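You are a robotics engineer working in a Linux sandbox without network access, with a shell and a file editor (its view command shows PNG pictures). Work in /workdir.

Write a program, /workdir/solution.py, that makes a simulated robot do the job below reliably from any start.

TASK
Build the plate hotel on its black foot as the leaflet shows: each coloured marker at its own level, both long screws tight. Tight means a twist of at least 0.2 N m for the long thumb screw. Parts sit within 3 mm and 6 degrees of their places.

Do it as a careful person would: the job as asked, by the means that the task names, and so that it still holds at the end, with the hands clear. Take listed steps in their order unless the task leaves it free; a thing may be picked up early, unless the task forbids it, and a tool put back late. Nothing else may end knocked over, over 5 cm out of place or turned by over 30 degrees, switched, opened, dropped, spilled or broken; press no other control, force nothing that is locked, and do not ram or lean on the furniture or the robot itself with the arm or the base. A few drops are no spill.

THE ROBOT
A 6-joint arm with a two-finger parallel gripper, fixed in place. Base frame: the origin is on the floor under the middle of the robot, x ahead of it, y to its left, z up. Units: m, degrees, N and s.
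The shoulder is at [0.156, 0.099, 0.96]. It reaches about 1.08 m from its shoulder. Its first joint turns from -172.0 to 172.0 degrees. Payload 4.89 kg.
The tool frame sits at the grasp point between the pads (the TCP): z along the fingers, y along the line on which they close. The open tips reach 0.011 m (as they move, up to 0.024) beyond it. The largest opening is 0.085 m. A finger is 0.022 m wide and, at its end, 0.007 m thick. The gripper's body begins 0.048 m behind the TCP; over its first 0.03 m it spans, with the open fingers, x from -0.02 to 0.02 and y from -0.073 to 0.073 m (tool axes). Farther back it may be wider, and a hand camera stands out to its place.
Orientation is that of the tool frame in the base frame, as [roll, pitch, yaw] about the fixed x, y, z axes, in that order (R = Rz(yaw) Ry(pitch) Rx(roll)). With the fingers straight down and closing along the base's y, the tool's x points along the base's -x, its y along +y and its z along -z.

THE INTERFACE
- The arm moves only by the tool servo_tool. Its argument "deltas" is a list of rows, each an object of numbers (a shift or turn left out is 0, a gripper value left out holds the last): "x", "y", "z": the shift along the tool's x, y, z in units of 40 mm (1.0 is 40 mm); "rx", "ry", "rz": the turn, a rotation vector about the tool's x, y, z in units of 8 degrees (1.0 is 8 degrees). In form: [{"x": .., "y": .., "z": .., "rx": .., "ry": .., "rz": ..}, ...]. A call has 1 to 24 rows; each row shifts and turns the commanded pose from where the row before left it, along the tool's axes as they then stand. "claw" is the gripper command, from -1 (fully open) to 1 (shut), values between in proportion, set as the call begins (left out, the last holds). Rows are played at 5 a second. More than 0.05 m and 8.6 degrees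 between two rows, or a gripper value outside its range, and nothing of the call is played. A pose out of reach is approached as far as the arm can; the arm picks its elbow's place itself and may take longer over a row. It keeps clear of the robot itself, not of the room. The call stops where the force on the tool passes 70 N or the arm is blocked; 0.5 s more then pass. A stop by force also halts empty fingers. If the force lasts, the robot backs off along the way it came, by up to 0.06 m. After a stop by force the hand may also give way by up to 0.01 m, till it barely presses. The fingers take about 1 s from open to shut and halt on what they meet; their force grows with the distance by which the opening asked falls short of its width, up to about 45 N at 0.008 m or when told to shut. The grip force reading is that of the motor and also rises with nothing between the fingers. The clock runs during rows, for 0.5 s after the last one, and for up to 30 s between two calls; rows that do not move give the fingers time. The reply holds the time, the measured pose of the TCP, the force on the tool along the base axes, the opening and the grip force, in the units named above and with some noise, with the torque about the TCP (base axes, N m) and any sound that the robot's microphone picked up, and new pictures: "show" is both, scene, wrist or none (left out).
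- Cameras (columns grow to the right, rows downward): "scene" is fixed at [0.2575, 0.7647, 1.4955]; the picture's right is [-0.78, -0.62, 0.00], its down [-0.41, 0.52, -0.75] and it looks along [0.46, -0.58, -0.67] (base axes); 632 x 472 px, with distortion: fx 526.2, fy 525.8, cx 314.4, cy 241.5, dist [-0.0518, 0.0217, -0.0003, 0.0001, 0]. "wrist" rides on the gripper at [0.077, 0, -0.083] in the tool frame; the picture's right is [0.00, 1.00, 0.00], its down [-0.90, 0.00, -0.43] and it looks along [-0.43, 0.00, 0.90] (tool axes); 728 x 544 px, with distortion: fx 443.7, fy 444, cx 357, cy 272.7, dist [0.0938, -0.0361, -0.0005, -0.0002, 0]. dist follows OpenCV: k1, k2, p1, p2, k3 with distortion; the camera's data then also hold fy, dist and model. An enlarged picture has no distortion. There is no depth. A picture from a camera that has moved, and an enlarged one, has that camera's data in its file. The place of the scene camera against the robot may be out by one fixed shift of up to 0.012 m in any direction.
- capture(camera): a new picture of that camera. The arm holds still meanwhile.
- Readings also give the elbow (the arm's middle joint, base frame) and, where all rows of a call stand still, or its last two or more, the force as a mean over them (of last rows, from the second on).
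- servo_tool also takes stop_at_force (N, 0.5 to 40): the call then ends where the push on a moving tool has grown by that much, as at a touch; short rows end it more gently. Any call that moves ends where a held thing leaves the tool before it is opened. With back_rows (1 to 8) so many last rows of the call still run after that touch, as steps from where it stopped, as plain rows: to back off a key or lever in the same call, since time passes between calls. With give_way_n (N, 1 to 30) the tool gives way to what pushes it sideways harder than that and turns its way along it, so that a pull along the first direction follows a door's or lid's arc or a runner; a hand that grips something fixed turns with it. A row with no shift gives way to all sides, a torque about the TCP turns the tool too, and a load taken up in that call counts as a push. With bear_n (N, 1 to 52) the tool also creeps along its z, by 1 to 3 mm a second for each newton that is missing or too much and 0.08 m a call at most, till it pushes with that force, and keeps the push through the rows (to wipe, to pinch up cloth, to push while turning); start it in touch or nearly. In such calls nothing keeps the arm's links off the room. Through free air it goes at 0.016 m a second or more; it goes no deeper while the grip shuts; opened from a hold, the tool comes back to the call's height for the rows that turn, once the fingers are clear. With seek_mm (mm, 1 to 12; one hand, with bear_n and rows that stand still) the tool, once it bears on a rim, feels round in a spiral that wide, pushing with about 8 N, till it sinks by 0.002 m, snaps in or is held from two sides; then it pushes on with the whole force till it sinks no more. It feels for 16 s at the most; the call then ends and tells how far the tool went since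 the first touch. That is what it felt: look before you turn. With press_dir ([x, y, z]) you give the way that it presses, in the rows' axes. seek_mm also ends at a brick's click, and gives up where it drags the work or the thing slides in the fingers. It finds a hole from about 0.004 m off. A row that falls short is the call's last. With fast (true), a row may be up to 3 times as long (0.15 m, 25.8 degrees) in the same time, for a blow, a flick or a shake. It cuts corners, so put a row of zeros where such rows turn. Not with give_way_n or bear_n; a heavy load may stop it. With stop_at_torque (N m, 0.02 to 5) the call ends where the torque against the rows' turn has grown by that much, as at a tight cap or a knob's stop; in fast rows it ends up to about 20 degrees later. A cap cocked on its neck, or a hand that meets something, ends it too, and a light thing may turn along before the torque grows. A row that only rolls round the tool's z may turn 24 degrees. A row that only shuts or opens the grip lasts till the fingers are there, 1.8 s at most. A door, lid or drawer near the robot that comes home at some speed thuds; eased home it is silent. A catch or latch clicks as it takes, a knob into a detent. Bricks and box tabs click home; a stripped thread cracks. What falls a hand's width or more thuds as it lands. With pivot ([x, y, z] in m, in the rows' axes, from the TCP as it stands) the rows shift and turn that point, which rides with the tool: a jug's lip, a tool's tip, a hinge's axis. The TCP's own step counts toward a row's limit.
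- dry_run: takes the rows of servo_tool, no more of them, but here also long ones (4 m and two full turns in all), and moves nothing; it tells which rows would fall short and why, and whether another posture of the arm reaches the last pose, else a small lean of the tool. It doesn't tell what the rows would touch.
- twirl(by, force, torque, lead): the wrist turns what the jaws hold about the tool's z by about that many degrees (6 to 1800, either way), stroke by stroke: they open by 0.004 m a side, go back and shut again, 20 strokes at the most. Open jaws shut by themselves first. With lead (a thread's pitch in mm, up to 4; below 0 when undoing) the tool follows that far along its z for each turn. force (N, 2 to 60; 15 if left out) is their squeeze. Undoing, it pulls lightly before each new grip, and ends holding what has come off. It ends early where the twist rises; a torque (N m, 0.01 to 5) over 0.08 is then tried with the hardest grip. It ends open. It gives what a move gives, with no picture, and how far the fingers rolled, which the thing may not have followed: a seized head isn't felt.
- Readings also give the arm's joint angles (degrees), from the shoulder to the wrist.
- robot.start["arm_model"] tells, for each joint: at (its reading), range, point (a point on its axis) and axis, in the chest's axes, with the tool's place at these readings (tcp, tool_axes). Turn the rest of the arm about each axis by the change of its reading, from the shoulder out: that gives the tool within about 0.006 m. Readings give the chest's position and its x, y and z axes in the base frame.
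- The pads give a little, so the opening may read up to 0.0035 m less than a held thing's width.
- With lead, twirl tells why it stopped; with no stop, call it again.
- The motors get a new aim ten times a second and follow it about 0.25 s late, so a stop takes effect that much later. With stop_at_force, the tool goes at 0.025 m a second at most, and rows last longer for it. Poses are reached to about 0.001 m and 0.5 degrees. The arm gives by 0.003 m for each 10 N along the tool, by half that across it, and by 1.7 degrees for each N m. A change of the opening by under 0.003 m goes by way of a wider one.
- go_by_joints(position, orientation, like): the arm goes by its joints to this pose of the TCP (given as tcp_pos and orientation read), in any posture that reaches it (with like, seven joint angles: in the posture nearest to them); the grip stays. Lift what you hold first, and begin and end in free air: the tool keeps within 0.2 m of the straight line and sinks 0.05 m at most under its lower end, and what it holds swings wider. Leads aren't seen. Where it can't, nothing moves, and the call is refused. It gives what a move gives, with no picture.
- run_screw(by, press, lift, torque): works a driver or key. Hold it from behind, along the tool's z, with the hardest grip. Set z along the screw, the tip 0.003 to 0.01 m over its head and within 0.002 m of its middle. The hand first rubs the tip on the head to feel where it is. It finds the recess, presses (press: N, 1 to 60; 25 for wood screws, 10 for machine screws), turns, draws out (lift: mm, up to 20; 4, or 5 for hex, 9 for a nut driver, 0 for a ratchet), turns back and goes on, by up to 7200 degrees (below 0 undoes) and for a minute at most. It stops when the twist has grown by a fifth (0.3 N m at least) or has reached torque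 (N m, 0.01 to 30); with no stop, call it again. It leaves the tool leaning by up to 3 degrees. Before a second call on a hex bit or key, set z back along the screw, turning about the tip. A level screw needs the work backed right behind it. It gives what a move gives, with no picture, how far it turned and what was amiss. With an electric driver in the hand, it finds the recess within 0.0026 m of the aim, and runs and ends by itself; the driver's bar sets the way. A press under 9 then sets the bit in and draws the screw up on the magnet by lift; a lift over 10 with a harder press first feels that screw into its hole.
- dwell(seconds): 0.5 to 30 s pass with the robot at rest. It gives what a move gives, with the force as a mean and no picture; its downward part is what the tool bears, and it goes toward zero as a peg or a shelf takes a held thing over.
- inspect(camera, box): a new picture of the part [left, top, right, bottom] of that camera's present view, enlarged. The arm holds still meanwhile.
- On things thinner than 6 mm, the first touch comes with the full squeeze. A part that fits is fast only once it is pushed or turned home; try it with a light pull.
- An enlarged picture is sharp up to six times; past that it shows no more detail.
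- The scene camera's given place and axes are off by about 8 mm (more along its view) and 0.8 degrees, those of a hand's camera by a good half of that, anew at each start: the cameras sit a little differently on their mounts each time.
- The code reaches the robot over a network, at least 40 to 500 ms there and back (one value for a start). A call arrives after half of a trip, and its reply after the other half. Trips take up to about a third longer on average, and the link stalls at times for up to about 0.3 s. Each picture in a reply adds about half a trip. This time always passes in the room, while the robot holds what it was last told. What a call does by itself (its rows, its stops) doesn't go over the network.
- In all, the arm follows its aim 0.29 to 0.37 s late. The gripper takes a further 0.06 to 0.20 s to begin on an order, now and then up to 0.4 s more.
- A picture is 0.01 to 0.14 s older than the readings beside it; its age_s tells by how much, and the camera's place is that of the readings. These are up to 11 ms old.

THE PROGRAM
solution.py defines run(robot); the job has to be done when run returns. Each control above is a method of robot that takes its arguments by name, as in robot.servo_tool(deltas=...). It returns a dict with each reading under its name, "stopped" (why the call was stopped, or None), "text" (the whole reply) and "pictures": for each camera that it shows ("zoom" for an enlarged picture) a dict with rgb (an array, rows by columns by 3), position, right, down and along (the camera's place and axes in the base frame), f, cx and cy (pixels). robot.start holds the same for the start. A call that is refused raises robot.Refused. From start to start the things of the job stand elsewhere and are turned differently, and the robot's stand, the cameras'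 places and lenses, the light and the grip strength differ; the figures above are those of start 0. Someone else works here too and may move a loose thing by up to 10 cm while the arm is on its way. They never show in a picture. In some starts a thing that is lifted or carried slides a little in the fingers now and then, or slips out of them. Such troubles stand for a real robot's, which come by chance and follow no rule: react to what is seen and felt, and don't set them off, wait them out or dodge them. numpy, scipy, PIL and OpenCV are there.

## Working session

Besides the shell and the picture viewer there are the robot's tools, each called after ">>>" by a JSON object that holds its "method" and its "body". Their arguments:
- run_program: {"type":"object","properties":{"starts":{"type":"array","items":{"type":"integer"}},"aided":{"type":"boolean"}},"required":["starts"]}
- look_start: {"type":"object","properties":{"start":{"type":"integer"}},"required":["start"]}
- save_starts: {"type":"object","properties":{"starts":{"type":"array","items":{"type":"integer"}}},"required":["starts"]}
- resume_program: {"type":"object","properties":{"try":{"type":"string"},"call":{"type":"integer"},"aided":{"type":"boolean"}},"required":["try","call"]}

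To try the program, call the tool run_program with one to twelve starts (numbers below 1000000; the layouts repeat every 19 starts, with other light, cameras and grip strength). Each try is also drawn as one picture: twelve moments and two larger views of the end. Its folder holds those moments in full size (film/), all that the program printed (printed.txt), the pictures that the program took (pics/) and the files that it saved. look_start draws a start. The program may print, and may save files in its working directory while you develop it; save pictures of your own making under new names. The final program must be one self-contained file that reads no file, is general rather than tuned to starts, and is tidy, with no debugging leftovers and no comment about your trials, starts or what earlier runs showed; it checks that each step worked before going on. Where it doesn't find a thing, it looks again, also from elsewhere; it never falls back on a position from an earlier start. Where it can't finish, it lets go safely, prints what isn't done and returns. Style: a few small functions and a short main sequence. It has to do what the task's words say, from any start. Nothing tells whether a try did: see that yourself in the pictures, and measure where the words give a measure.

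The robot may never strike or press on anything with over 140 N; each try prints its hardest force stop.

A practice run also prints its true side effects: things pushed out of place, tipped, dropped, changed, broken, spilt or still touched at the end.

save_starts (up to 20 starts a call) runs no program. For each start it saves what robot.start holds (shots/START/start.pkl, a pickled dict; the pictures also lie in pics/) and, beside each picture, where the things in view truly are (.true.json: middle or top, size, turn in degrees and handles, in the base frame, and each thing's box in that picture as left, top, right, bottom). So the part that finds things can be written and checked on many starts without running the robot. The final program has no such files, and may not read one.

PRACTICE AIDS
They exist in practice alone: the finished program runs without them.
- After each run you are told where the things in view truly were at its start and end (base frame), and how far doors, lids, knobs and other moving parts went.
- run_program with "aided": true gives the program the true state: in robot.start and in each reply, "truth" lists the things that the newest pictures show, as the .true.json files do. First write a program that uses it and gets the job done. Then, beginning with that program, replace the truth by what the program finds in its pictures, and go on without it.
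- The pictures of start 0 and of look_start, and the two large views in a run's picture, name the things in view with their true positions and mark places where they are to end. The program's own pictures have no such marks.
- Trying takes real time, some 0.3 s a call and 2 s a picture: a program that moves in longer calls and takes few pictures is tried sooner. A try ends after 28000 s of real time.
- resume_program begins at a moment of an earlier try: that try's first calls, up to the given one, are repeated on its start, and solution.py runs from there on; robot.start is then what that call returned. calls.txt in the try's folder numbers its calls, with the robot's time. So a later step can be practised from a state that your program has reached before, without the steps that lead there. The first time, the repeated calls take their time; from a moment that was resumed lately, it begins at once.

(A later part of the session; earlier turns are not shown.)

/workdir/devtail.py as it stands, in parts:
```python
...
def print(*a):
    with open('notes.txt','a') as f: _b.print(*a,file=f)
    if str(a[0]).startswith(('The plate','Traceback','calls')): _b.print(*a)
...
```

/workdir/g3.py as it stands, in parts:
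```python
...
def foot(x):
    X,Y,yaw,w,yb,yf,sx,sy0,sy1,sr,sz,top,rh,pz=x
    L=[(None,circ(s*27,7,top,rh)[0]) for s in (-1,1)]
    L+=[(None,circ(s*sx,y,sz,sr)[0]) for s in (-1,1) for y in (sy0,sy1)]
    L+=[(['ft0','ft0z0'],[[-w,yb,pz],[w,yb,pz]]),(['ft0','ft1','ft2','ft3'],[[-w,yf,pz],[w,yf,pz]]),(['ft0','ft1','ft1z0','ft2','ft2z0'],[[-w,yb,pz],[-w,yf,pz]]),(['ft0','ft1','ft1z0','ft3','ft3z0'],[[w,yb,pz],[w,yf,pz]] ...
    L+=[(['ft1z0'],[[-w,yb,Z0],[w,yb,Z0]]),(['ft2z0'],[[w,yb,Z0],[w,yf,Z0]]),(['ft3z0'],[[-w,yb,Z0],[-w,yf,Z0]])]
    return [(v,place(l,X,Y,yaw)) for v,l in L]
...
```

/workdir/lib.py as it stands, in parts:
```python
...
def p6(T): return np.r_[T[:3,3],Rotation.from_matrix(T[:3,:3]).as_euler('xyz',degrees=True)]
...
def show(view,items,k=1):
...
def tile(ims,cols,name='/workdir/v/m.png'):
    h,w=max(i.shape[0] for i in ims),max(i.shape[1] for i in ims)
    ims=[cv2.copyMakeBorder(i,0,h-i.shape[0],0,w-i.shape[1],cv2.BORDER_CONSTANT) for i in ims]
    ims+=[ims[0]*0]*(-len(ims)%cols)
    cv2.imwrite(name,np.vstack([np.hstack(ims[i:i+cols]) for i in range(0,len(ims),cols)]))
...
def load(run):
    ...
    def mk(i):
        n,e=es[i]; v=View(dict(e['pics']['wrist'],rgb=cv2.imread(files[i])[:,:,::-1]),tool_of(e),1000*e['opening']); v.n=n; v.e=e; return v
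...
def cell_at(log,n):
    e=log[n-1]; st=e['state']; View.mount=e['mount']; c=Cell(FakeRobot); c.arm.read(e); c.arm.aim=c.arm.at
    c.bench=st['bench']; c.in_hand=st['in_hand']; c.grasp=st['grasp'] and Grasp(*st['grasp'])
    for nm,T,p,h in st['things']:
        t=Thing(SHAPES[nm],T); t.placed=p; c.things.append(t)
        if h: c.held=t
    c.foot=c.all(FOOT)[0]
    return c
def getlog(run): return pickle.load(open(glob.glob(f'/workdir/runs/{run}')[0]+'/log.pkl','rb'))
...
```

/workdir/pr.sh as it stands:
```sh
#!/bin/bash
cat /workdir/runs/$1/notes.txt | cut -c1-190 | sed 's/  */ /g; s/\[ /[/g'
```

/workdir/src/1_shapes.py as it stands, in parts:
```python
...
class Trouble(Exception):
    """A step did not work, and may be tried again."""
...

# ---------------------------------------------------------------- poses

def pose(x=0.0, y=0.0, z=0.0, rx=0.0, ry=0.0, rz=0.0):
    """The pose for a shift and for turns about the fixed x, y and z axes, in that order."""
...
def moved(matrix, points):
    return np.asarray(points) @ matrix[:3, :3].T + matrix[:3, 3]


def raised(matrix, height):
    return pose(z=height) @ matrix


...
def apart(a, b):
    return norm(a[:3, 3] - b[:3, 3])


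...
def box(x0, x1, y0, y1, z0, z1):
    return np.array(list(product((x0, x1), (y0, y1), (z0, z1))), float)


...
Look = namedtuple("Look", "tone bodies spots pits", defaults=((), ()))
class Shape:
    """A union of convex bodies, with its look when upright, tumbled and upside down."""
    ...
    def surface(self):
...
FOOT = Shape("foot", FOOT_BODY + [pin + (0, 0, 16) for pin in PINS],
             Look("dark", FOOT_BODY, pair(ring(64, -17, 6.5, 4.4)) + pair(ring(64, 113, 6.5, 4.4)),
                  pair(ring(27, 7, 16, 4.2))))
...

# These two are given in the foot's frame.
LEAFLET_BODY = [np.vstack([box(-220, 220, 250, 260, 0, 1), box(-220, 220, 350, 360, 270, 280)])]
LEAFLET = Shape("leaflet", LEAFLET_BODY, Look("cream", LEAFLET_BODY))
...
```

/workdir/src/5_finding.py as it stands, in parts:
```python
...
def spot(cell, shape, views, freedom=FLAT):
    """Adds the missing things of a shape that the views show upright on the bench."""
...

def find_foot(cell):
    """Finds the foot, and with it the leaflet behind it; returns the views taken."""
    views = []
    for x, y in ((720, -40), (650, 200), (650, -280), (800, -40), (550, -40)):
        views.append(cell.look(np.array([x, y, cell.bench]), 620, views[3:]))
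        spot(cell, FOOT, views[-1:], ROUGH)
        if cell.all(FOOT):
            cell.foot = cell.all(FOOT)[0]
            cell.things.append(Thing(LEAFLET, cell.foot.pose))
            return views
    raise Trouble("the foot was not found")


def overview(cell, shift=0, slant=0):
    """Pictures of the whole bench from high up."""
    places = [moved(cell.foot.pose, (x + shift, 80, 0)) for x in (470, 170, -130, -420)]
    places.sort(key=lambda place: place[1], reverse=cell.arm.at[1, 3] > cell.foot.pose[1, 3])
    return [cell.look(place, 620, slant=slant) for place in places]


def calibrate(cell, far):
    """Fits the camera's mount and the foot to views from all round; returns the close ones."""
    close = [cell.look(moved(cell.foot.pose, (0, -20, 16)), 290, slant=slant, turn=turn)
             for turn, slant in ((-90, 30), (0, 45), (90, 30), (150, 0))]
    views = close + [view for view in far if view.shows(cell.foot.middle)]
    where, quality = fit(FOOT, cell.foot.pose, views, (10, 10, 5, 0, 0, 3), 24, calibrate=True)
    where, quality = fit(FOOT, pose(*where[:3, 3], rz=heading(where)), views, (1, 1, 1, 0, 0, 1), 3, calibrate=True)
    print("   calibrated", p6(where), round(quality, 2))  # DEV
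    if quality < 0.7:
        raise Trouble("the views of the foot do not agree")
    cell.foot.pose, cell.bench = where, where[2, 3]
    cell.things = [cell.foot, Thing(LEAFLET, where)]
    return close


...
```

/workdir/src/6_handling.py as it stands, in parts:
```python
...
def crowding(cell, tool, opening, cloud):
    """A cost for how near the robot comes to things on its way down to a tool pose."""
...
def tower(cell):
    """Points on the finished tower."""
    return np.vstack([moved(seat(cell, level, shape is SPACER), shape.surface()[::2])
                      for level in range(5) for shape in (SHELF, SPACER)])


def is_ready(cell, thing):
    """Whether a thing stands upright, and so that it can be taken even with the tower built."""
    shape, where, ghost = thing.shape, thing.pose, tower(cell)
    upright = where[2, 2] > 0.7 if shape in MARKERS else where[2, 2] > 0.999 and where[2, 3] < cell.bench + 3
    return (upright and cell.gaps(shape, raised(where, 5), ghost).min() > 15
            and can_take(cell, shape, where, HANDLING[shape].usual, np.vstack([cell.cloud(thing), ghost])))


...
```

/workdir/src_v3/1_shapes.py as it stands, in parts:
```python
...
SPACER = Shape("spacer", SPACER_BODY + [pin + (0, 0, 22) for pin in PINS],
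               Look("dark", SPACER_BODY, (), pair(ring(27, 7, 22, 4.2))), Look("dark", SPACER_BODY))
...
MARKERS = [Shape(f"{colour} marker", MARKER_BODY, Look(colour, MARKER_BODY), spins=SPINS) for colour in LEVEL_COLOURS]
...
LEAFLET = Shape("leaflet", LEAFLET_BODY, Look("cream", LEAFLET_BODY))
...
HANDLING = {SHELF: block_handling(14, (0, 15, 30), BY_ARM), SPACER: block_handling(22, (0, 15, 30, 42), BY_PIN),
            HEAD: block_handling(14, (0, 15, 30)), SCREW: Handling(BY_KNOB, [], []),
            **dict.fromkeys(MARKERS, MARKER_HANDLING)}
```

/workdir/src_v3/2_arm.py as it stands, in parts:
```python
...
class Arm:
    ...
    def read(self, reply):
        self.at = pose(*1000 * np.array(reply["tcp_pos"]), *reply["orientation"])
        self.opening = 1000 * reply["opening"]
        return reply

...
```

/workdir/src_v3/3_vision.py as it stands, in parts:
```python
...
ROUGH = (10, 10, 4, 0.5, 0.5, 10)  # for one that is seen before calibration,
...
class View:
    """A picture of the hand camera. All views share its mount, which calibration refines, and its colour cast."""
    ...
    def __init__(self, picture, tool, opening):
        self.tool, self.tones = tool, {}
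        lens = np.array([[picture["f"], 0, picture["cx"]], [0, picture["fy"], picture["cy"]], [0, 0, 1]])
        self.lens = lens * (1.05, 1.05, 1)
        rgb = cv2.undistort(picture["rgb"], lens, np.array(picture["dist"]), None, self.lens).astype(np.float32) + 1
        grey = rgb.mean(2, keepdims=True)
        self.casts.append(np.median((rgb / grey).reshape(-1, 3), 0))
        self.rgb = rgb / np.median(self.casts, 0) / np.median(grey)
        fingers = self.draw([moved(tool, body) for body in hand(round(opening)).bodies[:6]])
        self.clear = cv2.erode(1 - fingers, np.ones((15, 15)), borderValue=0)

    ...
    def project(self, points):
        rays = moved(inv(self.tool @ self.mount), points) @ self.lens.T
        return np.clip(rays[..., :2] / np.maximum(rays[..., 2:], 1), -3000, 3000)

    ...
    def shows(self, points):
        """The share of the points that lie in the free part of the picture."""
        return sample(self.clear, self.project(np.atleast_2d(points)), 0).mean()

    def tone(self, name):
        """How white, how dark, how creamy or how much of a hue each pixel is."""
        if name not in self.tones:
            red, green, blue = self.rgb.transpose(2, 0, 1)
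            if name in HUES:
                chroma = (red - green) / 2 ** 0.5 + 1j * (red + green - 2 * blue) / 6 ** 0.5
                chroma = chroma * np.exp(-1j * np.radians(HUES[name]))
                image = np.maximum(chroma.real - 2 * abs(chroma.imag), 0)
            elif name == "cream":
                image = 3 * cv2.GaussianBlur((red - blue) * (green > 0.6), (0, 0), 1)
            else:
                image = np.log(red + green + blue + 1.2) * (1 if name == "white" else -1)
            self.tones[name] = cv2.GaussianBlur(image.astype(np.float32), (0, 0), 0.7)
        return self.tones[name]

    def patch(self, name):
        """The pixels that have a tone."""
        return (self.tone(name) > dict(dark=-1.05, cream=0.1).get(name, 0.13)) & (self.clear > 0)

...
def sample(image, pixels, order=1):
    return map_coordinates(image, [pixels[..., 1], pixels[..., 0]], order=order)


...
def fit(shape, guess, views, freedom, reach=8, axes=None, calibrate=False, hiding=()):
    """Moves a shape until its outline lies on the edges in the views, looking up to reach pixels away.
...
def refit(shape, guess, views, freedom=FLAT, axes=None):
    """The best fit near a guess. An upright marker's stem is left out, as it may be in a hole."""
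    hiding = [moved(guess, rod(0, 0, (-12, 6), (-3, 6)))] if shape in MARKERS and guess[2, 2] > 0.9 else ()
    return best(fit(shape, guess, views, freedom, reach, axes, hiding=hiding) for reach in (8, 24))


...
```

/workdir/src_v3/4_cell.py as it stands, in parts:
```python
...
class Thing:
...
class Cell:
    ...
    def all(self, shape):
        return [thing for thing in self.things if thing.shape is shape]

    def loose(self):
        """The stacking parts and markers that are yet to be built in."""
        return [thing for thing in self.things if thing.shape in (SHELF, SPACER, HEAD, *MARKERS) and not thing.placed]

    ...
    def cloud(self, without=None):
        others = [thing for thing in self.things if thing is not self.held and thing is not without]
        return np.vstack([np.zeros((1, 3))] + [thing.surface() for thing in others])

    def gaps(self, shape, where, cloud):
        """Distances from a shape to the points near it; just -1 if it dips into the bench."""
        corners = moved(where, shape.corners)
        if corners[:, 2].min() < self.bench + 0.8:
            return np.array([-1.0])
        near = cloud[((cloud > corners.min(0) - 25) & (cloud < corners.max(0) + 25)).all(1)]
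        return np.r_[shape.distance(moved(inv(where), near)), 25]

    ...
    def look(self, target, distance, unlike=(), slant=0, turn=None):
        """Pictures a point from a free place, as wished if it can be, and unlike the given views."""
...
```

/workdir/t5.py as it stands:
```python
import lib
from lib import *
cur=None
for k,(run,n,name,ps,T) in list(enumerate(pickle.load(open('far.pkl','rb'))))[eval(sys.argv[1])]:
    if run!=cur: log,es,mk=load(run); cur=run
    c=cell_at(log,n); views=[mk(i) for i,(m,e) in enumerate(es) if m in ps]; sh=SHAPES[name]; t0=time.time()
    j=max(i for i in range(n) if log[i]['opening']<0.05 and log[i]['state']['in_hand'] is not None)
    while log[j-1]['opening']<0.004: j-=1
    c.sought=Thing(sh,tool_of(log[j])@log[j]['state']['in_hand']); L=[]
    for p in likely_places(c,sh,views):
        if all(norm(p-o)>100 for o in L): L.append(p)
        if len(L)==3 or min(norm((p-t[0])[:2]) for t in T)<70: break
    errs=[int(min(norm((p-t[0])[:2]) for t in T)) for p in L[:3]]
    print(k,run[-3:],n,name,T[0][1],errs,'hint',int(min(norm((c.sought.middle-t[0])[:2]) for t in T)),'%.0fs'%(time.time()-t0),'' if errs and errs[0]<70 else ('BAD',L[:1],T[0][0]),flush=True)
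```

View /workdir/v/m.png

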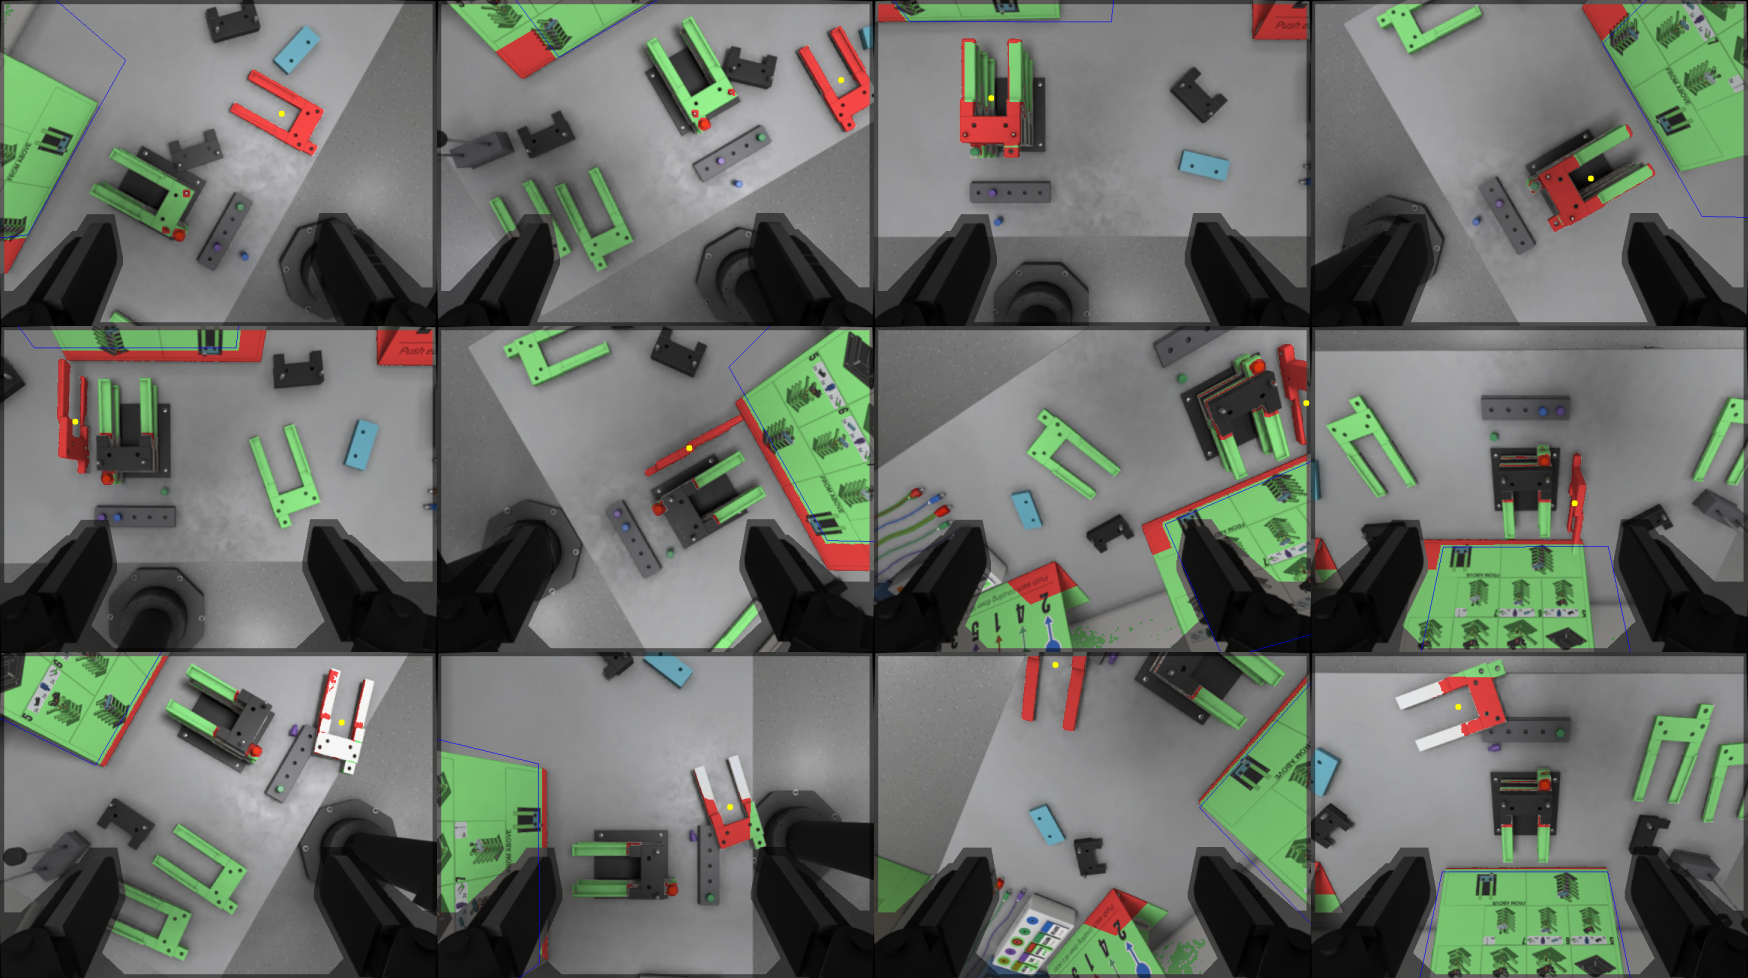

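```bash
cd /workdir; cat > t9.py <<'E'
from lib import *
F=pickle.load(open('far.pkl','rb'))
run,n,name,ps,T=F[51]; log,es,mk=load(run)
files=sorted(glob.glob(f'runs/{run}/pics/*_wrist.png'),key=lambda f:int(f.split('/')[-1].split('_')[0])); files=[f for f in files if '/000_' not in f]
for k in (51,52):
  run,n,name,ps,T=F[k]
  for i,(m,e) in enumerate(es):
    if m in ps:
        v=mk(i); raw=cv2.imread(files[i])[:,:,::-1]; 
        u=v.project(T[0][0]).astype(int)
        if not v.shows(T[0][0]): continue
        sl=np.s_[max(u[1]-80,0):u[1]+80,max(u[0]-80,0):u[0]+80]
        b=v.rgb[sl].mean(2)>1.4; miss=b&~v.patch('cream')[sl]; hit=b&v.patch('cream')[sl]
        med=np.median(raw.mean(2))
        print(k,m,'median',med,'miss',miss.sum(),np.median(v.rgb[sl][miss],0)*100,'raw',np.median(v.rgb[sl][miss],0)*med*np.median(View.casts,0),'hit',hit.sum(),np.median(v.rgb[sl][hit],0)*100, 'max', raw.max((0,1)), np.percentile(v.rgb.mean(2),[70,80,90])*100)
E
python3 t9.py
```

```text
51 224 median 130.33333333333334 miss 5290 [189.5 189.2 187.9] raw [254.1 250.1 234.2] hit 770 [184.3 181.7 179.9] max [255 255 246] [116.6 129.8 144.2]
51 226 median 149.0 miss 2035 [165.5 167.9 169. ] raw [253.7 253.7 240.8] hit 3598 [155.8 152.2 148.8] max [255 255 249] [108.9 117.8 127.8]
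51 228 median 149.66666666666666 miss 1142 [164.8 166.6 163.4] raw [253.7 252.7 233.9] hit 3477 [155.8 152.2 148.9] max [255 255 255] [113.1 118.6 130.9]
52 266 median 138.33333333333334 miss 268 [146.8 144.1 140.7] raw [209.  202.1 186.2] hit 2970 [151.  147.6 143.7] max [251 244 237] [110.3 118.4 136.2]
52 268 median 140.66666666666666 miss 2844 [175.6 177.5 176.4] raw [254.2 253.2 237.3] hit 5986 [166.7 164.3 160.9] max [255 255 246] [116.8 125.9 144.9]
```

```bash
cd /workdir; cat > t10.py <<'E'
from lib import *
ims=[]
for run in sys.argv[1:]:
    run=run.split('/')[-1]
    log,es,mk=load(run)
    k=[i for i,e in enumerate(log) if e['state'] and e['state']['bench']!=740][0]
    V=[mk(i) for i,(m,e) in enumerate(es) if m<=k]
    c=cell_at(log,k+1); t0=time.time()
    pts=LEAFLET.surface()[::15]
    G=[c.foot.pose@pose(x,y) for x in range(-180,181,10) for y in range(-60,61,10)]
    P=np.array([moved(g,pts) for g in G])
    sc=sum(sample((2.0*v.patch('cream')-1)*v.clear,v.project(P),0).sum(1) for v in V)
    g=G[np.argmax(sc)]
    w,q=refit(LEAFLET,g,V,(10,10,.1,3,.1,3))
    print(run,p6(inv(c.foot.pose)@g)[:2],p6(inv(c.foot.pose)@w),round(q,2),moved(inv(c.foot.pose)@w,(0,250,0)),round(time.time()-t0,1),flush=True)
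    V.sort(key=lambda v:-v.shows(moved(w,pts)))
    ims+=[cv2.resize(show(v,[(LEAFLET,w)],2),None,fx=.3,fy=.3,interpolation=cv2.INTER_AREA) for v in V[:2]]
tile(ims,4)
E
python3 t10.py runs/019_start{209,212,220,223,226,227}
```

```text
019_start209 [-10.  -0.] [-17.1   1.5  -0.1   0.1  -3.4  -2.3] 0.58 [ -7.1 251.3   0.2] 0.2
019_start212 [-120.   10.] [-110.8    3.5    0.2   -0.    -1.7    0.4] 0.54 [-112.4  253.5    0.2] 0.2
019_start220 [ 50. -30.] [ 69.2 -28.2   0.3  -0.    0.7  -0.5] 0.53 [ 71.6 221.8   0.2] 0.2
019_start223 [-50.  20.] [-67.6   7.7  -0.2   0.   -1.2  -4.5] 0.58 [-48. 257.  -0.] 0.2
019_start226 [-10. -10.] [-15.1 -17.7  -0.   -0.   -2.3  -0.6] 0.56 [-12.4 232.3  -0.1] 0.2
019_start227 [-40.  -0.] [-39.9   0.5   0.1   0.   -1.6  -0.9] 0.65 [-36.2 250.4   0.1] 0.2
```

View /workdir/v/m.png

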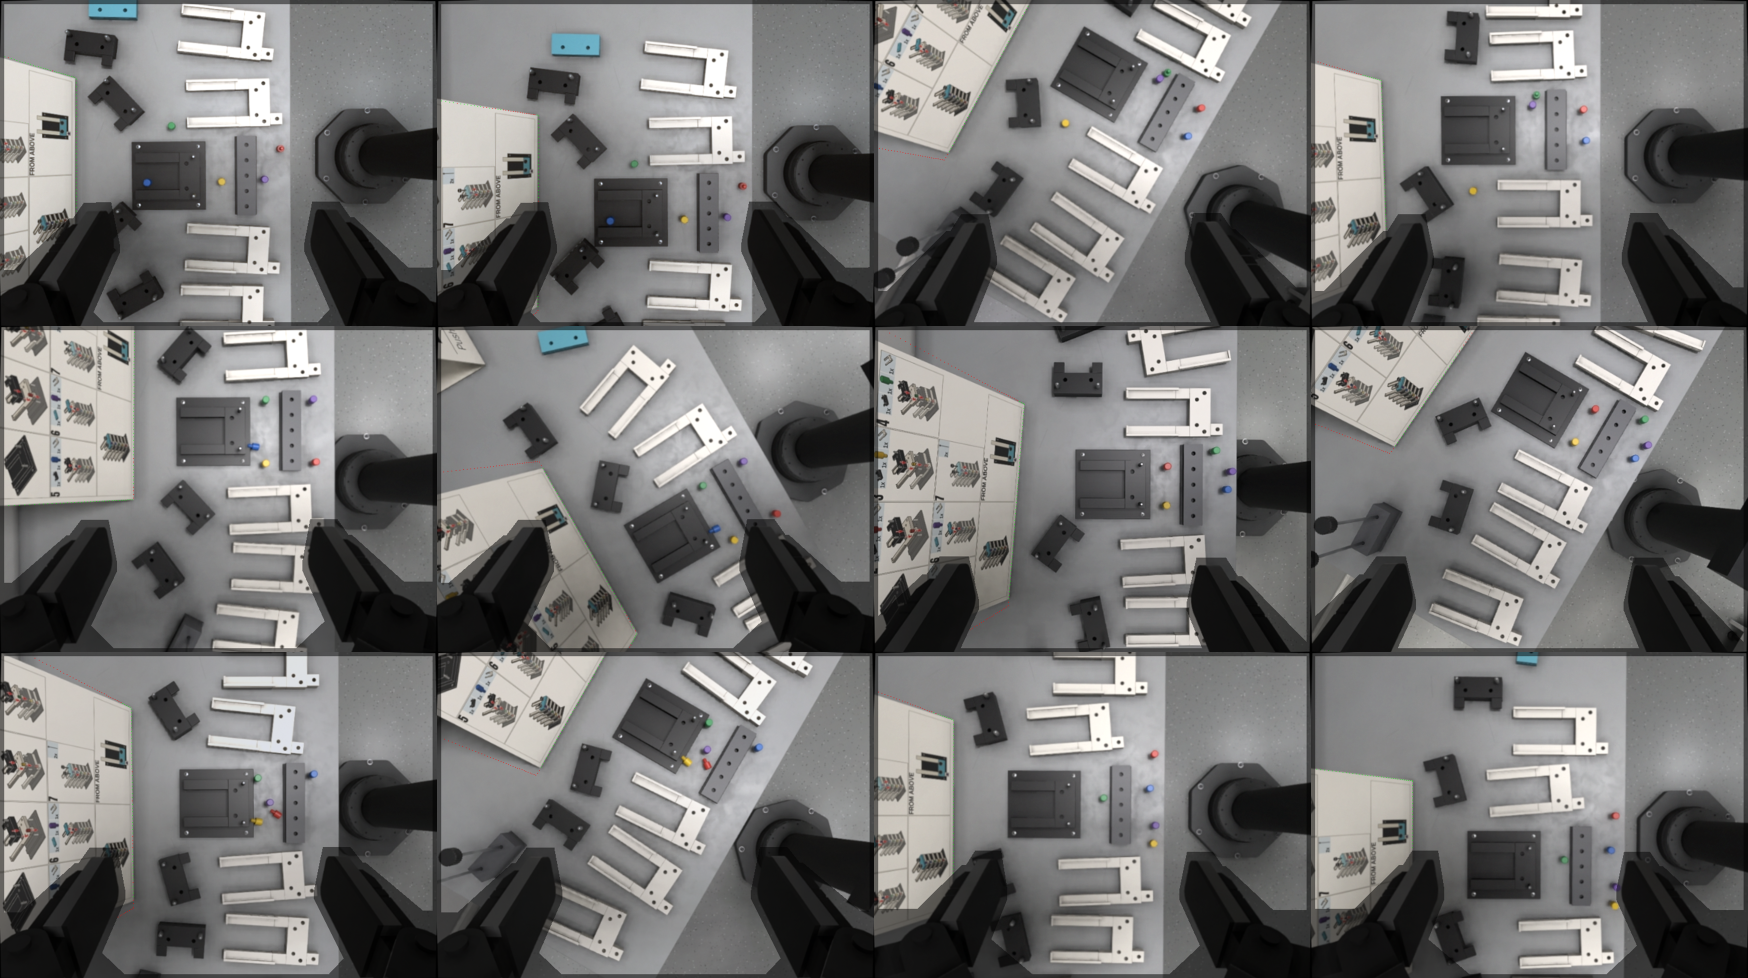

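```bash
cd /workdir; cat > ed.py <<'E'
def sub(f,a,b):
    p='/workdir/src/'+f; s=open(p).read(); assert s.count(a)==1,(f,a,s.count(a)); open(p,'w').write(s.replace(a,b))
def between(f,a,b,new):
    p='/workdir/src/'+f; s=open(p).read(); i=s.index(a); j=s.index(b,i+1) if b else len(s); open(p,'w').write(s[:i]+new+s[j:])
E
python3 - <<'E'
from ed import *
between('1_shapes.py','\n# These two are given','\n\n# ------','''LEAFLET_BODY = [np.vstack([box(-211, 211, 0, 4, 0, 1), box(-211, 211, 100, 104, 278, 280)])]
LEAFLET = Shape("leaflet", LEAFLET_BODY, Look("cream", LEAFLET_BODY))
WORK_AREA = box(-640, 700, -215, 330, 0, 0)  # in the foot's frame
''')
sub('3_vision.py','''        grey = rgb.mean(2, keepdims=True)
''','''        grey, self.glare = rgb.mean(2, keepdims=True), rgb[..., 0] > 240
''')
sub('3_vision.py','''3 * cv2.GaussianBlur((red - blue) * (green > 0.6), (0, 0), 1)''','''3 * cv2.GaussianBlur(np.where(self.glare, 0.07, red - blue) * (green > 0.6), (0, 0), 1)''')
between('5_finding.py','def find_foot','def overview','''def find_foot(cell):
    """Finds the foot, and the leaflet behind it; returns the views taken."""
    views = []
    for x, y in ((720, -40), (650, 200), (650, -280), (800, -40), (550, -40)):
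        views.append(cell.look(np.array([x, y, cell.bench]), 620, views[3:]))
        spot(cell, FOOT, views[-1:], ROUGH)
        if cell.all(FOOT):
            cell.foot = cell.all(FOOT)[0]
            find_leaflet(cell, views)
            return views
    raise Trouble("the foot was not found")


def find_leaflet(cell, views):
    """Adds the leaflet where it covers most of the paper that the views show behind the foot."""
    guesses = [cell.foot.pose @ pose(x, y, rz=turn)
               for x, y, turn in product(range(-180, 181, 10), range(190, 311, 10), (-6, 0, 6))]
    points = np.array([moved(guess, LEAFLET.surface()[::15]) for guess in guesses])
    votes = sum(sample((view.patch("cream") - 0.4) * view.clear, view.project(points), 0) for view in views)
    where, _ = refit(LEAFLET, guesses[votes.sum(1).argmax()], views, (10, 10, 0, 0, 0, 3))
    cell.things.append(Thing(LEAFLET, where))


''')
sub('5_finding.py','''    cell.things = [cell.foot, Thing(LEAFLET, where)]
''','''    cell.things = [cell.foot]
    find_leaflet(cell, far + close)
''')
E
cat >> lib.py <<'E'
_cell_at=cell_at
def cell_at(log,n,views=None):
    c=_cell_at(log,n); L=c.all(LEAFLET)
    if L and apart(L[0].pose,c.foot.pose)<30:
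        L[0].pose=L[0].pose@pose(0,250)
        if views: c.things.remove(L[0]); find_leaflet(c,views)
    return c
E
cat > t10.py <<'E'
from lib import *
ims=[]
for run in sys.argv[1:]:
    run=run.split('/')[-1]
    log,es,mk=load(run)
    k=[i for i,e in enumerate(log) if e['state'] and e['state']['bench']!=740][0]
    V=[mk(i) for i,(m,e) in enumerate(es) if m<=k]
    c=cell_at(log,k+1,V); w=c.all(LEAFLET)[0].pose
    c1=cell_at(log,es[1][0],V[:1]); w1=c1.all(LEAFLET)[0].pose
    print(run,p6(inv(c.foot.pose)@w),round(fit(LEAFLET,w,V,(1,1,0,0,0,1),2)[1],2),p6(inv(c.foot.pose)@w1),flush=True)
E
python3 t10.py runs/019_start*
sed -i 's/c=cell_at(log,n); views=\[mk(i) for i,(m,e) in enumerate(es) if m in ps\]/views=[mk(i) for i,(m,e) in enumerate(es) if m in ps]; c=cell_at(log,n,[mk(i) for i in range(9)])/' t5.py
(OMP_NUM_THREADS=1 python3 t5.py 'slice(0,29)' > o1.txt 2>&1 &) ; OMP_NUM_THREADS=1 python3 t5.py 'slice(29,57)' > o2.txt 2>&1; sleep 20; cat o1.txt o2.txt | cut -c1-150 | grep -E "BAD|Err|^(18|19|35|36|37|51|52) "; cat o1.txt o2.txt | wc -l
```

```text
019_start209 [  1.1 257.4   0.   -0.    0.   -0.9] 0.58 [  1.6 256.1   1.3   0.    0.   -0.3]
019_start210 [-70.1 251.8  -0.    0.   -0.   -3.2] 0.62 [-69.4 253.2  -0.9  -0.1   0.   -3.5]
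019_start211 [ -0.4 257.6   0.   -0.   -0.    0.7] 0.39 [ 16.3 255.9   2.2   0.   -0.    0. ]
019_start212 [-102.6  253.8   -0.    -0.     0.     1.1] 0.19 [-103.9  258.5    3.1    0.    -0.     1.6]
019_start213 [  6.2 265.1  -0.   -0.    0.    1.5] 0.13 [  9.4 270.4   6.3   0.1  -0.    1.9]
019_start218 [-17.7 236.7   0.   -0.   -0.   -5.6] 0.33 [-21.5 233.    1.   -0.    0.   -5.5]
019_start220 [ 63.2 222.6   0.   -0.    0.   -1. ] 0.33 [ 70.6 225.2   1.6   0.    0.   -0.4]
019_start222 [ 49.2 255.   -0.   -0.    0.   -2.3] 0.38 [ 50.7 253.6   0.9  -0.   -0.1  -2. ]
019_start223 [-38.5 257.3   0.   -0.   -0.   -3.6] 0.12 [-24.  269.5   9.6  -0.    0.    6.7]
019_start225 [ 18.8 254.   -0.   -0.    0.    0.3] 0.52 [ 19.8 254.4   2.    0.    0.    0.4]
019_start226 [ -0.9 234.1  -0.   -0.    0.    0.8] 0.5 [  4.9 238.2   3.3   0.    0.    3.4]
019_start227 [-27.7 250.4   0.   -0.    0.   -0.3] 0.53 [-24.9 250.1  -6.   -0.1   0.   -0.5]
18 212 404 shelf 180 [3] hint 0 1s 
19 212 429 shelf 180 [0] hint 0 1s 
22 212 605 shelf 180 [469, 563, 642] hint 469 3s ('BAD', [array([725.8, 410.3, 789.7])], array([824., -49., 869.]))
35 220 361 shelf 90 [3] hint 109 2s 
36 220 385 shelf 90 [9] hint 109 2s 
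37 220 401 shelf 90 [9] hint 109 2s 
51 226 236 shelf 171 [17] hint 252 1s 
52 226 278 shelf 171 [35] hint 252 1s 
57
```

```bash
cd /workdir; ./pr.sh 019_start220 | grep -n -A34 "TEST DROP" | head -60
```

```text
70:[140] TEST DROP spacer [48. -70.2 -0. ] 66.0
71-Looking again: test drop.
72- lost ['spacer', 'purple marker']
73- [160] stray spacer [707.8 -174.9 788.5] [698.3 -196.3 794.3 173.8 -63.1 90.2] 0.35
74- marker purple marker [478.6 -129.1 746.2 55.9 90. 0. ] 0.9 2
75- survey: missing ['spacer']
76- [180] stray spacer [694.1 -178.8 795. ] [700.4 -171.4 779.6 -1.1 54. -92. ] 0.77
77- survey: missing []
78-[180] t=420.7 carry purple marker [478.6 -129.1 746.2 55.9 90. 0. ] to [548.5 -34.2 755.1 -0. -0. -44.9] cost 4.5 [44.1 10. -10.2]
79- confirm purple marker [0. -0.5 -0.8 -0.3 -0. 0. ] 0.84
80- gripped [0.8 -0.2 0.1 0.3 0.4 -0.2] 14.0
81- hold [0.2 0.3 0.1 0.2 -0.9 0.1] 0.88
82- put purple marker [-0.3 0.3 8.9] 4.3
83- felt [4.4 -0.3 4.7]
84- confirm purple marker [2.2 2.9 -0. 0. 0. 0.9] 0.82
85-[197] t=469.7 carry spacer [700.4 -171.4 779.6 -1.1 54. -92. ] to [670.1 -99.9 804.7 -0. -0. -89.9] cost 0.0 [42. 37.7 -35. ]
86- confirm spacer [-0.7 0.3 -0.9 0.4 -0. -0.2] 0.7
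87-Looking again: the fingers did not get round the spacer.
88- lost ['spacer']
89- [223] stray spacer [719.4 -183.6 791.4] [702.1 -172. 779.6 0.1 52.9 -87.2] 0.72
90- survey: missing []
91-[223] t=532.6 carry spacer [702.1 -172. 779.6 0.1 52.9 -87.2] to [670.1 -99.9 804.7 -0. -0. -89.9] cost 0.0 [42.3 35.5 -32.5]
92- confirm spacer [-0.4 0.7 -0.9 0.5 -0. -0.4] 0.79
93- [230] t=547.4 STOP: stopped in row 1: the held thing left the tool [0.7039, -0.1876, 0.8163]
94-Looking again: the fingers did not get round the spacer.
95- lost ['spacer', 'screw', 'screw stand']
96- [248] stray spacer [721.4 -187.1 796.2] [705.3 -183.6 775.7 -0.5 46.6 -66. ] 0.77
97- [256] stray screw [790.1 340.2 838.7] [766.4 326.1 923.9 0.9 3.3 -43.7] 0.7
98- [264] stray screw [821.5 402.5 847. ] [794.4 378.6 924. -0.6 -0.6 159.8] 0.68
99- survey: missing []
100-[264] t=650.7 carry spacer [705.3 -183.6 775.7 -0.5 46.6 -66. ] to [670.1 -99.9 804.7 -0. -0. -89.9] cost 0.0 [42.6 20.9 -21.7]
101- confirm spacer [-0.4 0.6 -0.6 -0. -0. 0. ] 0.72
102-Looking again: the fingers did not get round the spacer.
103- lost ['spacer', 'screw', 'screw stand']
104- [291] stray spacer [710.1 -206. 790.8] [709.9 -192.9 772.5 -0.3 41.2 -51.7] 0.72
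--
118:[342] TEST DROP shelf [-33.2 66.9 -0. ] 88.0
119-Looking again: test drop.
120- lost ['shelf', 'rack']
121- [361] stray shelf [864.5 -153.4 833. ] False 0.0
122- [369] stray shelf [876.9 -278.2 801.1] [937.2 -245.5 767.1 -179.8 15. 179.1] 0.2
123- survey: missing ['shelf']
124- [385] stray shelf [880.3 -661.5 813.1] [902.7 -653.3 804.3 -169.8 64.1 15. ] 0.14
125- survey: missing ['shelf']
126- [401] stray shelf [852.6 -165.4 833.1] [937.1 -91.5 786.6 -5.4 34.4 177.7] 0.13
127- [409] stray shelf [875.4 -277.7 788.3] [941. -345.4 780.8 75.7 8.7 2.2] 0.13
128- survey: missing ['shelf']
129-[409] t=1012.7 carry green marker [605.1 -164.1 748.7 0. 0. 110.8] to [590.3 -259.9 746.2 -0.1 90. 0. ] cost 3.5 [31.1 16.9 154.2]
130- confirm green marker [1.5 0.4 -0. -0. -0. -0.4] 0.97
131- gripped [0. 1.9 -0. 0.2 -0. -0.2] 14.4
132- hold [-0.2 -0.2 -0.9 -0.1 0.1 0.2] 0.83
133- put green marker [0.1 -0.3 -1. ] 0
134- confirm green marker [0. -0.2 0.6 -1.3 0. 0. ] 0.84
135-[427] t=1061.9 carry green marker [590.9 -260.1 746.2 98.8 90. 100.1] to [590.3 -259.9 746.2 -0.1 90. 0. ] cost 3.5 [51.1 -24. 18.1]
136- confirm green marker [0. 0.1 0.1 -1.2 -0. 0. ] 0.69
137- gripped [0.7 -0.9 0.3 -0.1 0.2 -0.2] 14.3
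138- hold [-0.5 0. -1. 0. 0.4 0. ] 0.77
139- put green marker [-0.1 -0.3 -0.7] 0
140- confirm green marker [0. -0.2 0.2 -0.3 -0. 0. ] 0.82
141-[441] t=1085.7 carry green marker [590.5 -260.1 746.2 10.2 90. 10.6] to [590.3 -259.9 746.2 -0.1 90. 0. ] cost 3.5 [51.3 -23.4 17.6]
```

```bash
cd /workdir; ./pr.sh 019_start220 | sed -n '104,117p;141,175p' | grep -v "confirm\|hold\|gripped" ; cat > t11.py <<'E'
from lib import *
run='019_start220'; log,es,mk=load(run); ims=[]
for a,b in ((198,207),(224,232),(265,274)):
    for n in range(a,b):
        e=log[n-1]; print(n,e['call'],np.array(e['tcp_pos'])*1000,e['orientation'],round(e['opening']*1000,1),e['ft_force'],(e['stopped'] or '')[:60],e['kw'].get('claw'),list(e['pics']))
    for i,(m,e) in enumerate(es):
        if a<=m<b and len(ims)<6:
            c=cell_at(log,m); t=min(c.all(SPACER),key=lambda t:apart(t.pose,pose(700,-175,780)))
            ims.append(show(mk(i),[(SPACER,t.pose)])); break
    print([ (t['centre'],t.get('tilt')) for t in e['truth'] if 'spacer' in t['name'] and t.get('tilt',0)>5])
tile(ims,3)
E
python3 t11.py
```

```text
 [291] stray spacer [710.1 -206. 790.8] [709.9 -192.9 772.5 -0.3 41.2 -51.7] 0.72
 [299] stray screw [782.6 337.7 864.3] [767.3 325.5 923.7 0.7 -1.2 -9.5] 0.58
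 [307] stray screw [824.6 404.2 844.3] False 0.0
 [316] stray screw [951.6 -190.9 768.6] [924.6 -263.6 785.1 147.6 22.5 103.4] 0.53
 survey: missing []
[316] t=790.1 carry spacer [709.9 -192.9 772.5 -0.3 41.2 -51.7] to [670.1 -99.9 804.7 -0. -0. -89.9] cost 0.0 [39.7 12.1 -14.5]
 put spacer [-0.6 -0.7 -1. ] 0
[333] t=821.1 carry shelf [520.7 200.7 738.7 0. -0. -93.3] to [670.1 -99.9 826.7 -0. -0. -89.9] cost 0.0 [-0. -0. -101.4]
[441] t=1085.7 carry green marker [590.5 -260.1 746.2 10.2 90. 10.6] to [590.3 -259.9 746.2 -0.1 90. 0. ] cost 3.5 [51.3 -23.4 17.6]
 put green marker [0.3 0.4 -2.2] 0
[458] t=1111.0 carry green marker [591.7 -259.2 746.2 -166.5 90. -163.9] to [590.3 -259.9 746.2 -0.1 90. 0. ] cost 3.5 [50.9 -24.6 18.7]
 put green marker [0.2 0.8 -0.9] 0
[475] t=1136.7 carry green marker [591.1 -259. 746.2 5.2 90. 5.2] to [590.3 -259.9 746.2 -0.1 90. 0. ] cost 3.5 [51.4 -23.1 17.4]
 put green marker [-0. 0.3 -0.2] 0
[490] t=1160.9 carry shelf [586.1 -445.6 738.7 -0. 0. -70.6] to [670.1 -99.9 826.7 -0. -0. -89.9] cost 0.0 [0. -0. -19.1]
 put shelf [-0.6 -0.4 -0.2] 0
[507] t=1192.4 carry green marker [590. -259.4 746.2 34.4 90. 33.9] to [590.3 -259.9 746.2 -0.1 90. 0. ] cost 3.5 [51.5 -22.9 17.2]
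 put green marker [0.3 -0.1 -1. ] 0
[525] t=1223.4 carry green marker [591.3 -260.2 746.2 119.2 90. 120. ] to [590.3 -259.9 746.2 -0.1 90. 0. ] cost 3.5 [51.2 -23.7 17.9]
 put green marker [0.5 -0.1 -0.6] 0
198 servo_tool [ 700.4 -191.1  871.2] [-178.5, -53.9, 87.7] 56.5 [-0.6, 0.1, -0.4]  -0.3176470588235294 []
199 servo_tool [ 701.5 -192.6  836.3] [-178.6, -53.8, 87.8] 56.5 [0.5, 0.0, -0.8]  -0.3176470588235294 []
200 servo_tool [ 701.5 -192.4  836.4] [-178.6, -53.8, 87.8] 56.5 [0.2, -0.3, 0.6]  None ['wrist']
201 servo_tool [ 701.8 -192.2  821.2] [-179.1, -53.8, 87.5] 57.0 [1.1, -1.8, 4.3]  None []
202 servo_tool [ 701.1 -191.3  821.1] [-179.0, -53.8, 87.2] 57.5 [3.2, -6.6, 4.7]  None []
203 servo_tool [ 700.3 -189.8  822.2] [-179.1, -54.1, 87.6] 58.3 [2.2, -8.4, 3.3]  None []
204 servo_tool [ 700.4 -190.   822. ] [-179.7, -54.2, 88.0] 56.9 [-0.1, -0.9, 0.8] stopped in row 2: the force on the tool changed by as much a None []
205 servo_tool [ 700.4 -190.1  822.1] [-179.5, -54.2, 87.9] 56.9 [0.4, -1.8, 0.6]  -0.3176470588235294 []
206 servo_tool [ 700.8 -189.2  868.1] [-179.5, -54.1, 87.9] 56.1 [0.9, 0.2, 0.2]  None []
[([0.711, -0.189, 0.794], 53)]
224 servo_tool [ 701.5 -190.4  839.2] [-179.2, -52.8, 92.3] 56.3 [-0.1, 0.0, -0.3]  -0.3176470588235294 []
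225 servo_tool [ 701.5 -190.4  839.2] [-179.4, -52.8, 92.4] 56.3 [-0.1, 0.2, 0.0]  None ['wrist']
226 servo_tool [ 702.5 -191.8  823.6] [-179.5, -52.9, 92.0] 56.3 [-0.1, -1.0, 2.4]  None []
227 servo_tool [ 703.5 -190.7  822.5] [179.6, -53.0, 92.2] 56.6 [1.3, -4.1, 3.5]  None []
228 servo_tool [ 703.5 -190.2  822.1] [179.1, -53.1, 92.3] 57.5 [1.9, -5.3, 7.4]  None []
229 servo_tool [ 703.6 -189.7  817.6] [179.6, -52.9, 92.3] 51.9 [-0.5, -5.3, 5.2] stopped in row 3: the force on the tool changed by as much a None []
230 servo_tool [ 703.9 -187.6  816.3] [179.3, -53.0, 92.3] 56.8 [0.1, -1.6, 1.1] stopped in row 1: the held thing left the tool; the commande -0.3176470588235294 []
231 servo_tool [ 703.6 -185.9  860.8] [179.4, -52.9, 92.4] 56.8 [0.2, 0.5, -0.4]  None []
[([0.714, -0.189, 0.794], 53)]
265 servo_tool [ 741.8 -108.6  902.4] [-174.7, -37.5, 120.4] 56.4 [-0.5, -0.8, 0.4]  -0.3176470588235294 []
266 servo_tool [ 710.4 -200.   838.6] [-179.7, -46.5, 114.4] 56.4 [-0.3, 0.3, -0.5]  -0.3176470588235294 []
267 servo_tool [ 710.5 -200.   838.5] [-179.7, -46.4, 114.4] 56.4 [-0.2, 0.2, -0.8]  None ['wrist']
268 servo_tool [ 711.5 -199.3  820.4] [-179.7, -46.5, 114.4] 56.4 [0.4, -1.0, -0.2]  None []
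269 servo_tool [ 713.4 -198.2  820.3] [-178.9, -46.8, 113.8] 56.4 [-0.4, 0.4, 1.2]  None []
270 servo_tool [ 713.3 -198.5  819.6] [180.0, -46.4, 114.6] 56.4 [0.7, -0.6, 1.8]  None []
271 servo_tool [ 713.2 -197.4  814.6] [-179.8, -46.5, 114.3] 56.4 [-0.2, -0.2, 0.1] stopped in row 3: the force on the tool changed by as much a None []
272 servo_tool [ 713.2 -197.4  814.6] [-179.9, -46.5, 114.3] 56.4 [0.5, -0.1, 0.5]  -0.3176470588235294 []
273 servo_tool [ 714.1 -196.4  858.9] [-179.9, -46.4, 114.3] 56.4 [-0.2, -0.3, 0.2]  None []
[([0.722, -0.193, 0.792], 46)]
```

View /workdir/v/m.png

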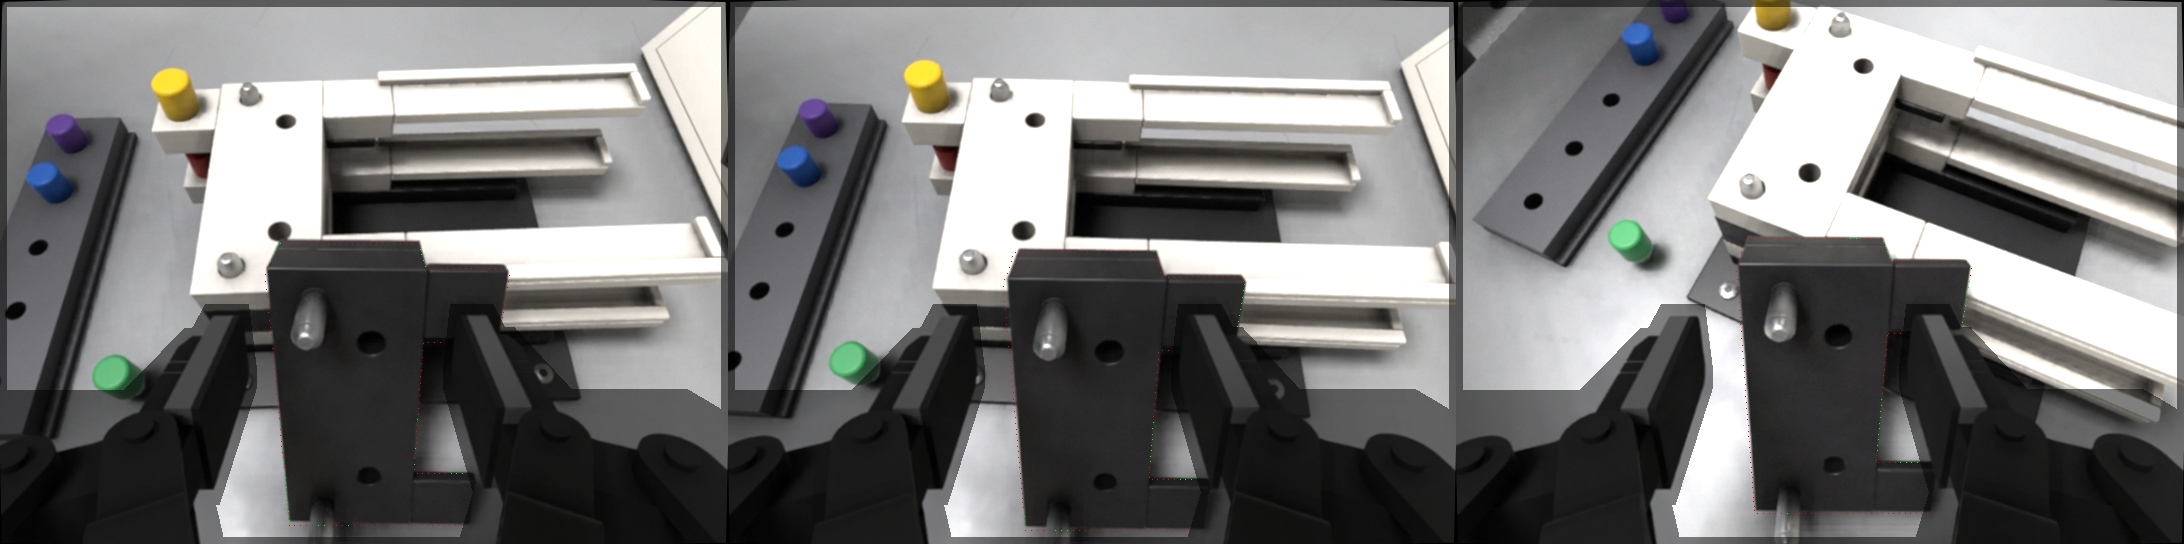

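```bash
cd /workdir; cat > t12.py <<'E'
from lib import *
run='019_start220'; log=getlog(run)
for n in (334,409):
    c=cell_at(log,n)
    for t in c.loose(): print(n,t.shape.name,p6(inv(c.foot.pose)@t.pose),is_ready(c,t),c.gaps(t.shape,raised(t.pose,5),tower(c)).min())
E
python3 t12.py
```

```text
334 shelf [-300.7 -149.2    0.     0.    -0.    -3.4] True 25.0
334 shelf [345.7 -84.3  -0.   -0.    0.   19.3] True 25.0
334 shelf [-442.8 -110.1    0.    -0.     0.    -6.8] True 25.0
334 spacer [-293.8  158.5   -0.    -0.    -0.    36.3] True 25.0
334 spacer [353.1 185.9  -0.    0.    0.    4.8] True 25.0
334 head block [492.   34.2  -0.   -0.   -0.   72.4] True 25.0
334 green marker [  64.2  -65.1   10.    -0.     0.  -144.3] True 25.0
334 blue marker [ -32.8 -121.8   16.3    0.    -0.   -28.2] True 25.0
334 purple marker [ -66.4 -118.    16.3   -0.    -0.    45.9] True 25.0
409 shelf [345.7 -84.3  -0.   -0.    0.   19.3] True 25.0
409 shelf [-442.8 -110.1    0.    -0.     0.    -6.8] True 25.0
409 spacer [-293.8  158.5   -0.    -0.    -0.    36.3] True 25.0
409 spacer [353.1 185.9  -0.    0.    0.    4.8] True 25.0
409 head block [492.   34.2  -0.   -0.   -0.   72.4] True 25.0
409 green marker [  64.2  -65.1   10.    -0.     0.  -144.3] False 25.0
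409 blue marker [ -32.8 -121.8   16.3    0.    -0.   -28.2] True 25.0
409 purple marker [ -66.4 -118.    16.3   -0.    -0.    45.9] True 25.0
```

```bash
cd /workdir; cat > t12.py <<'E'
from lib import *
run='019_start220'; log=getlog(run)
for n in (334,409):
    c=cell_at(log,n); t=c.all(MARKERS[2])[0]
    print([(x.shape.name,p6(x.pose)[:3]) for x in c.things if apart(x.pose,t.pose)<150], c.held and c.held.shape.name)
    cl=np.vstack([c.cloud(t),tower(c)])
    print(sorted(round(float(crowding(c,t.pose@s@g.pose,g.opening,cl)),1) for g in HANDLING[t.shape].usual if g.opening-g.width>8 for s in t.shape.spins)[:6])
E
python3 t12.py
```

```text
[('foot', array([670.1, -99.9, 738.7])), ('shelf', array([ 669.8, -100.4,  790.9])), ('shelf', array([669.6, -99.7, 754.8])), ('spacer', array([670.2, -99.9, 768.3])), ('rack', array([ 548.5, -100.2,  739.1])), ('red marker', array([632.6, -64. , 768.8])), ('yellow marker', array([631.8, -64.1, 804.8])), ('green marker', array([ 605.1, -164.1,  748.7])), ('blue marker', array([548.3, -67.2, 755. ])), ('purple marker', array([552. , -33.6, 755. ])), ('spacer', array([669.6, -99.7, 804.4]))] shelf
[0.0, 0.0, 0.0, 0.1, 0.1, 0.5]
[('foot', array([670.1, -99.9, 738.7])), ('shelf', array([ 669.8, -100.4,  790.9])), ('shelf', array([669.6, -99.7, 754.8])), ('spacer', array([670.2, -99.9, 768.3])), ('red marker', array([632.6, -64. , 768.8])), ('yellow marker', array([631.8, -64.1, 804.8])), ('green marker', array([ 605.1, -164.1,  748.7])), ('blue marker', array([548.3, -67.2, 755. ])), ('purple marker', array([552. , -33.6, 755. ])), ('spacer', array([669.6, -99.7, 804.4])), ('screw stand', array([ 552.9, -134.6,  738.7])), ('rack', array([550.4, -99.6, 738.8]))] None
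[inf, inf, inf, inf, inf, inf]
```

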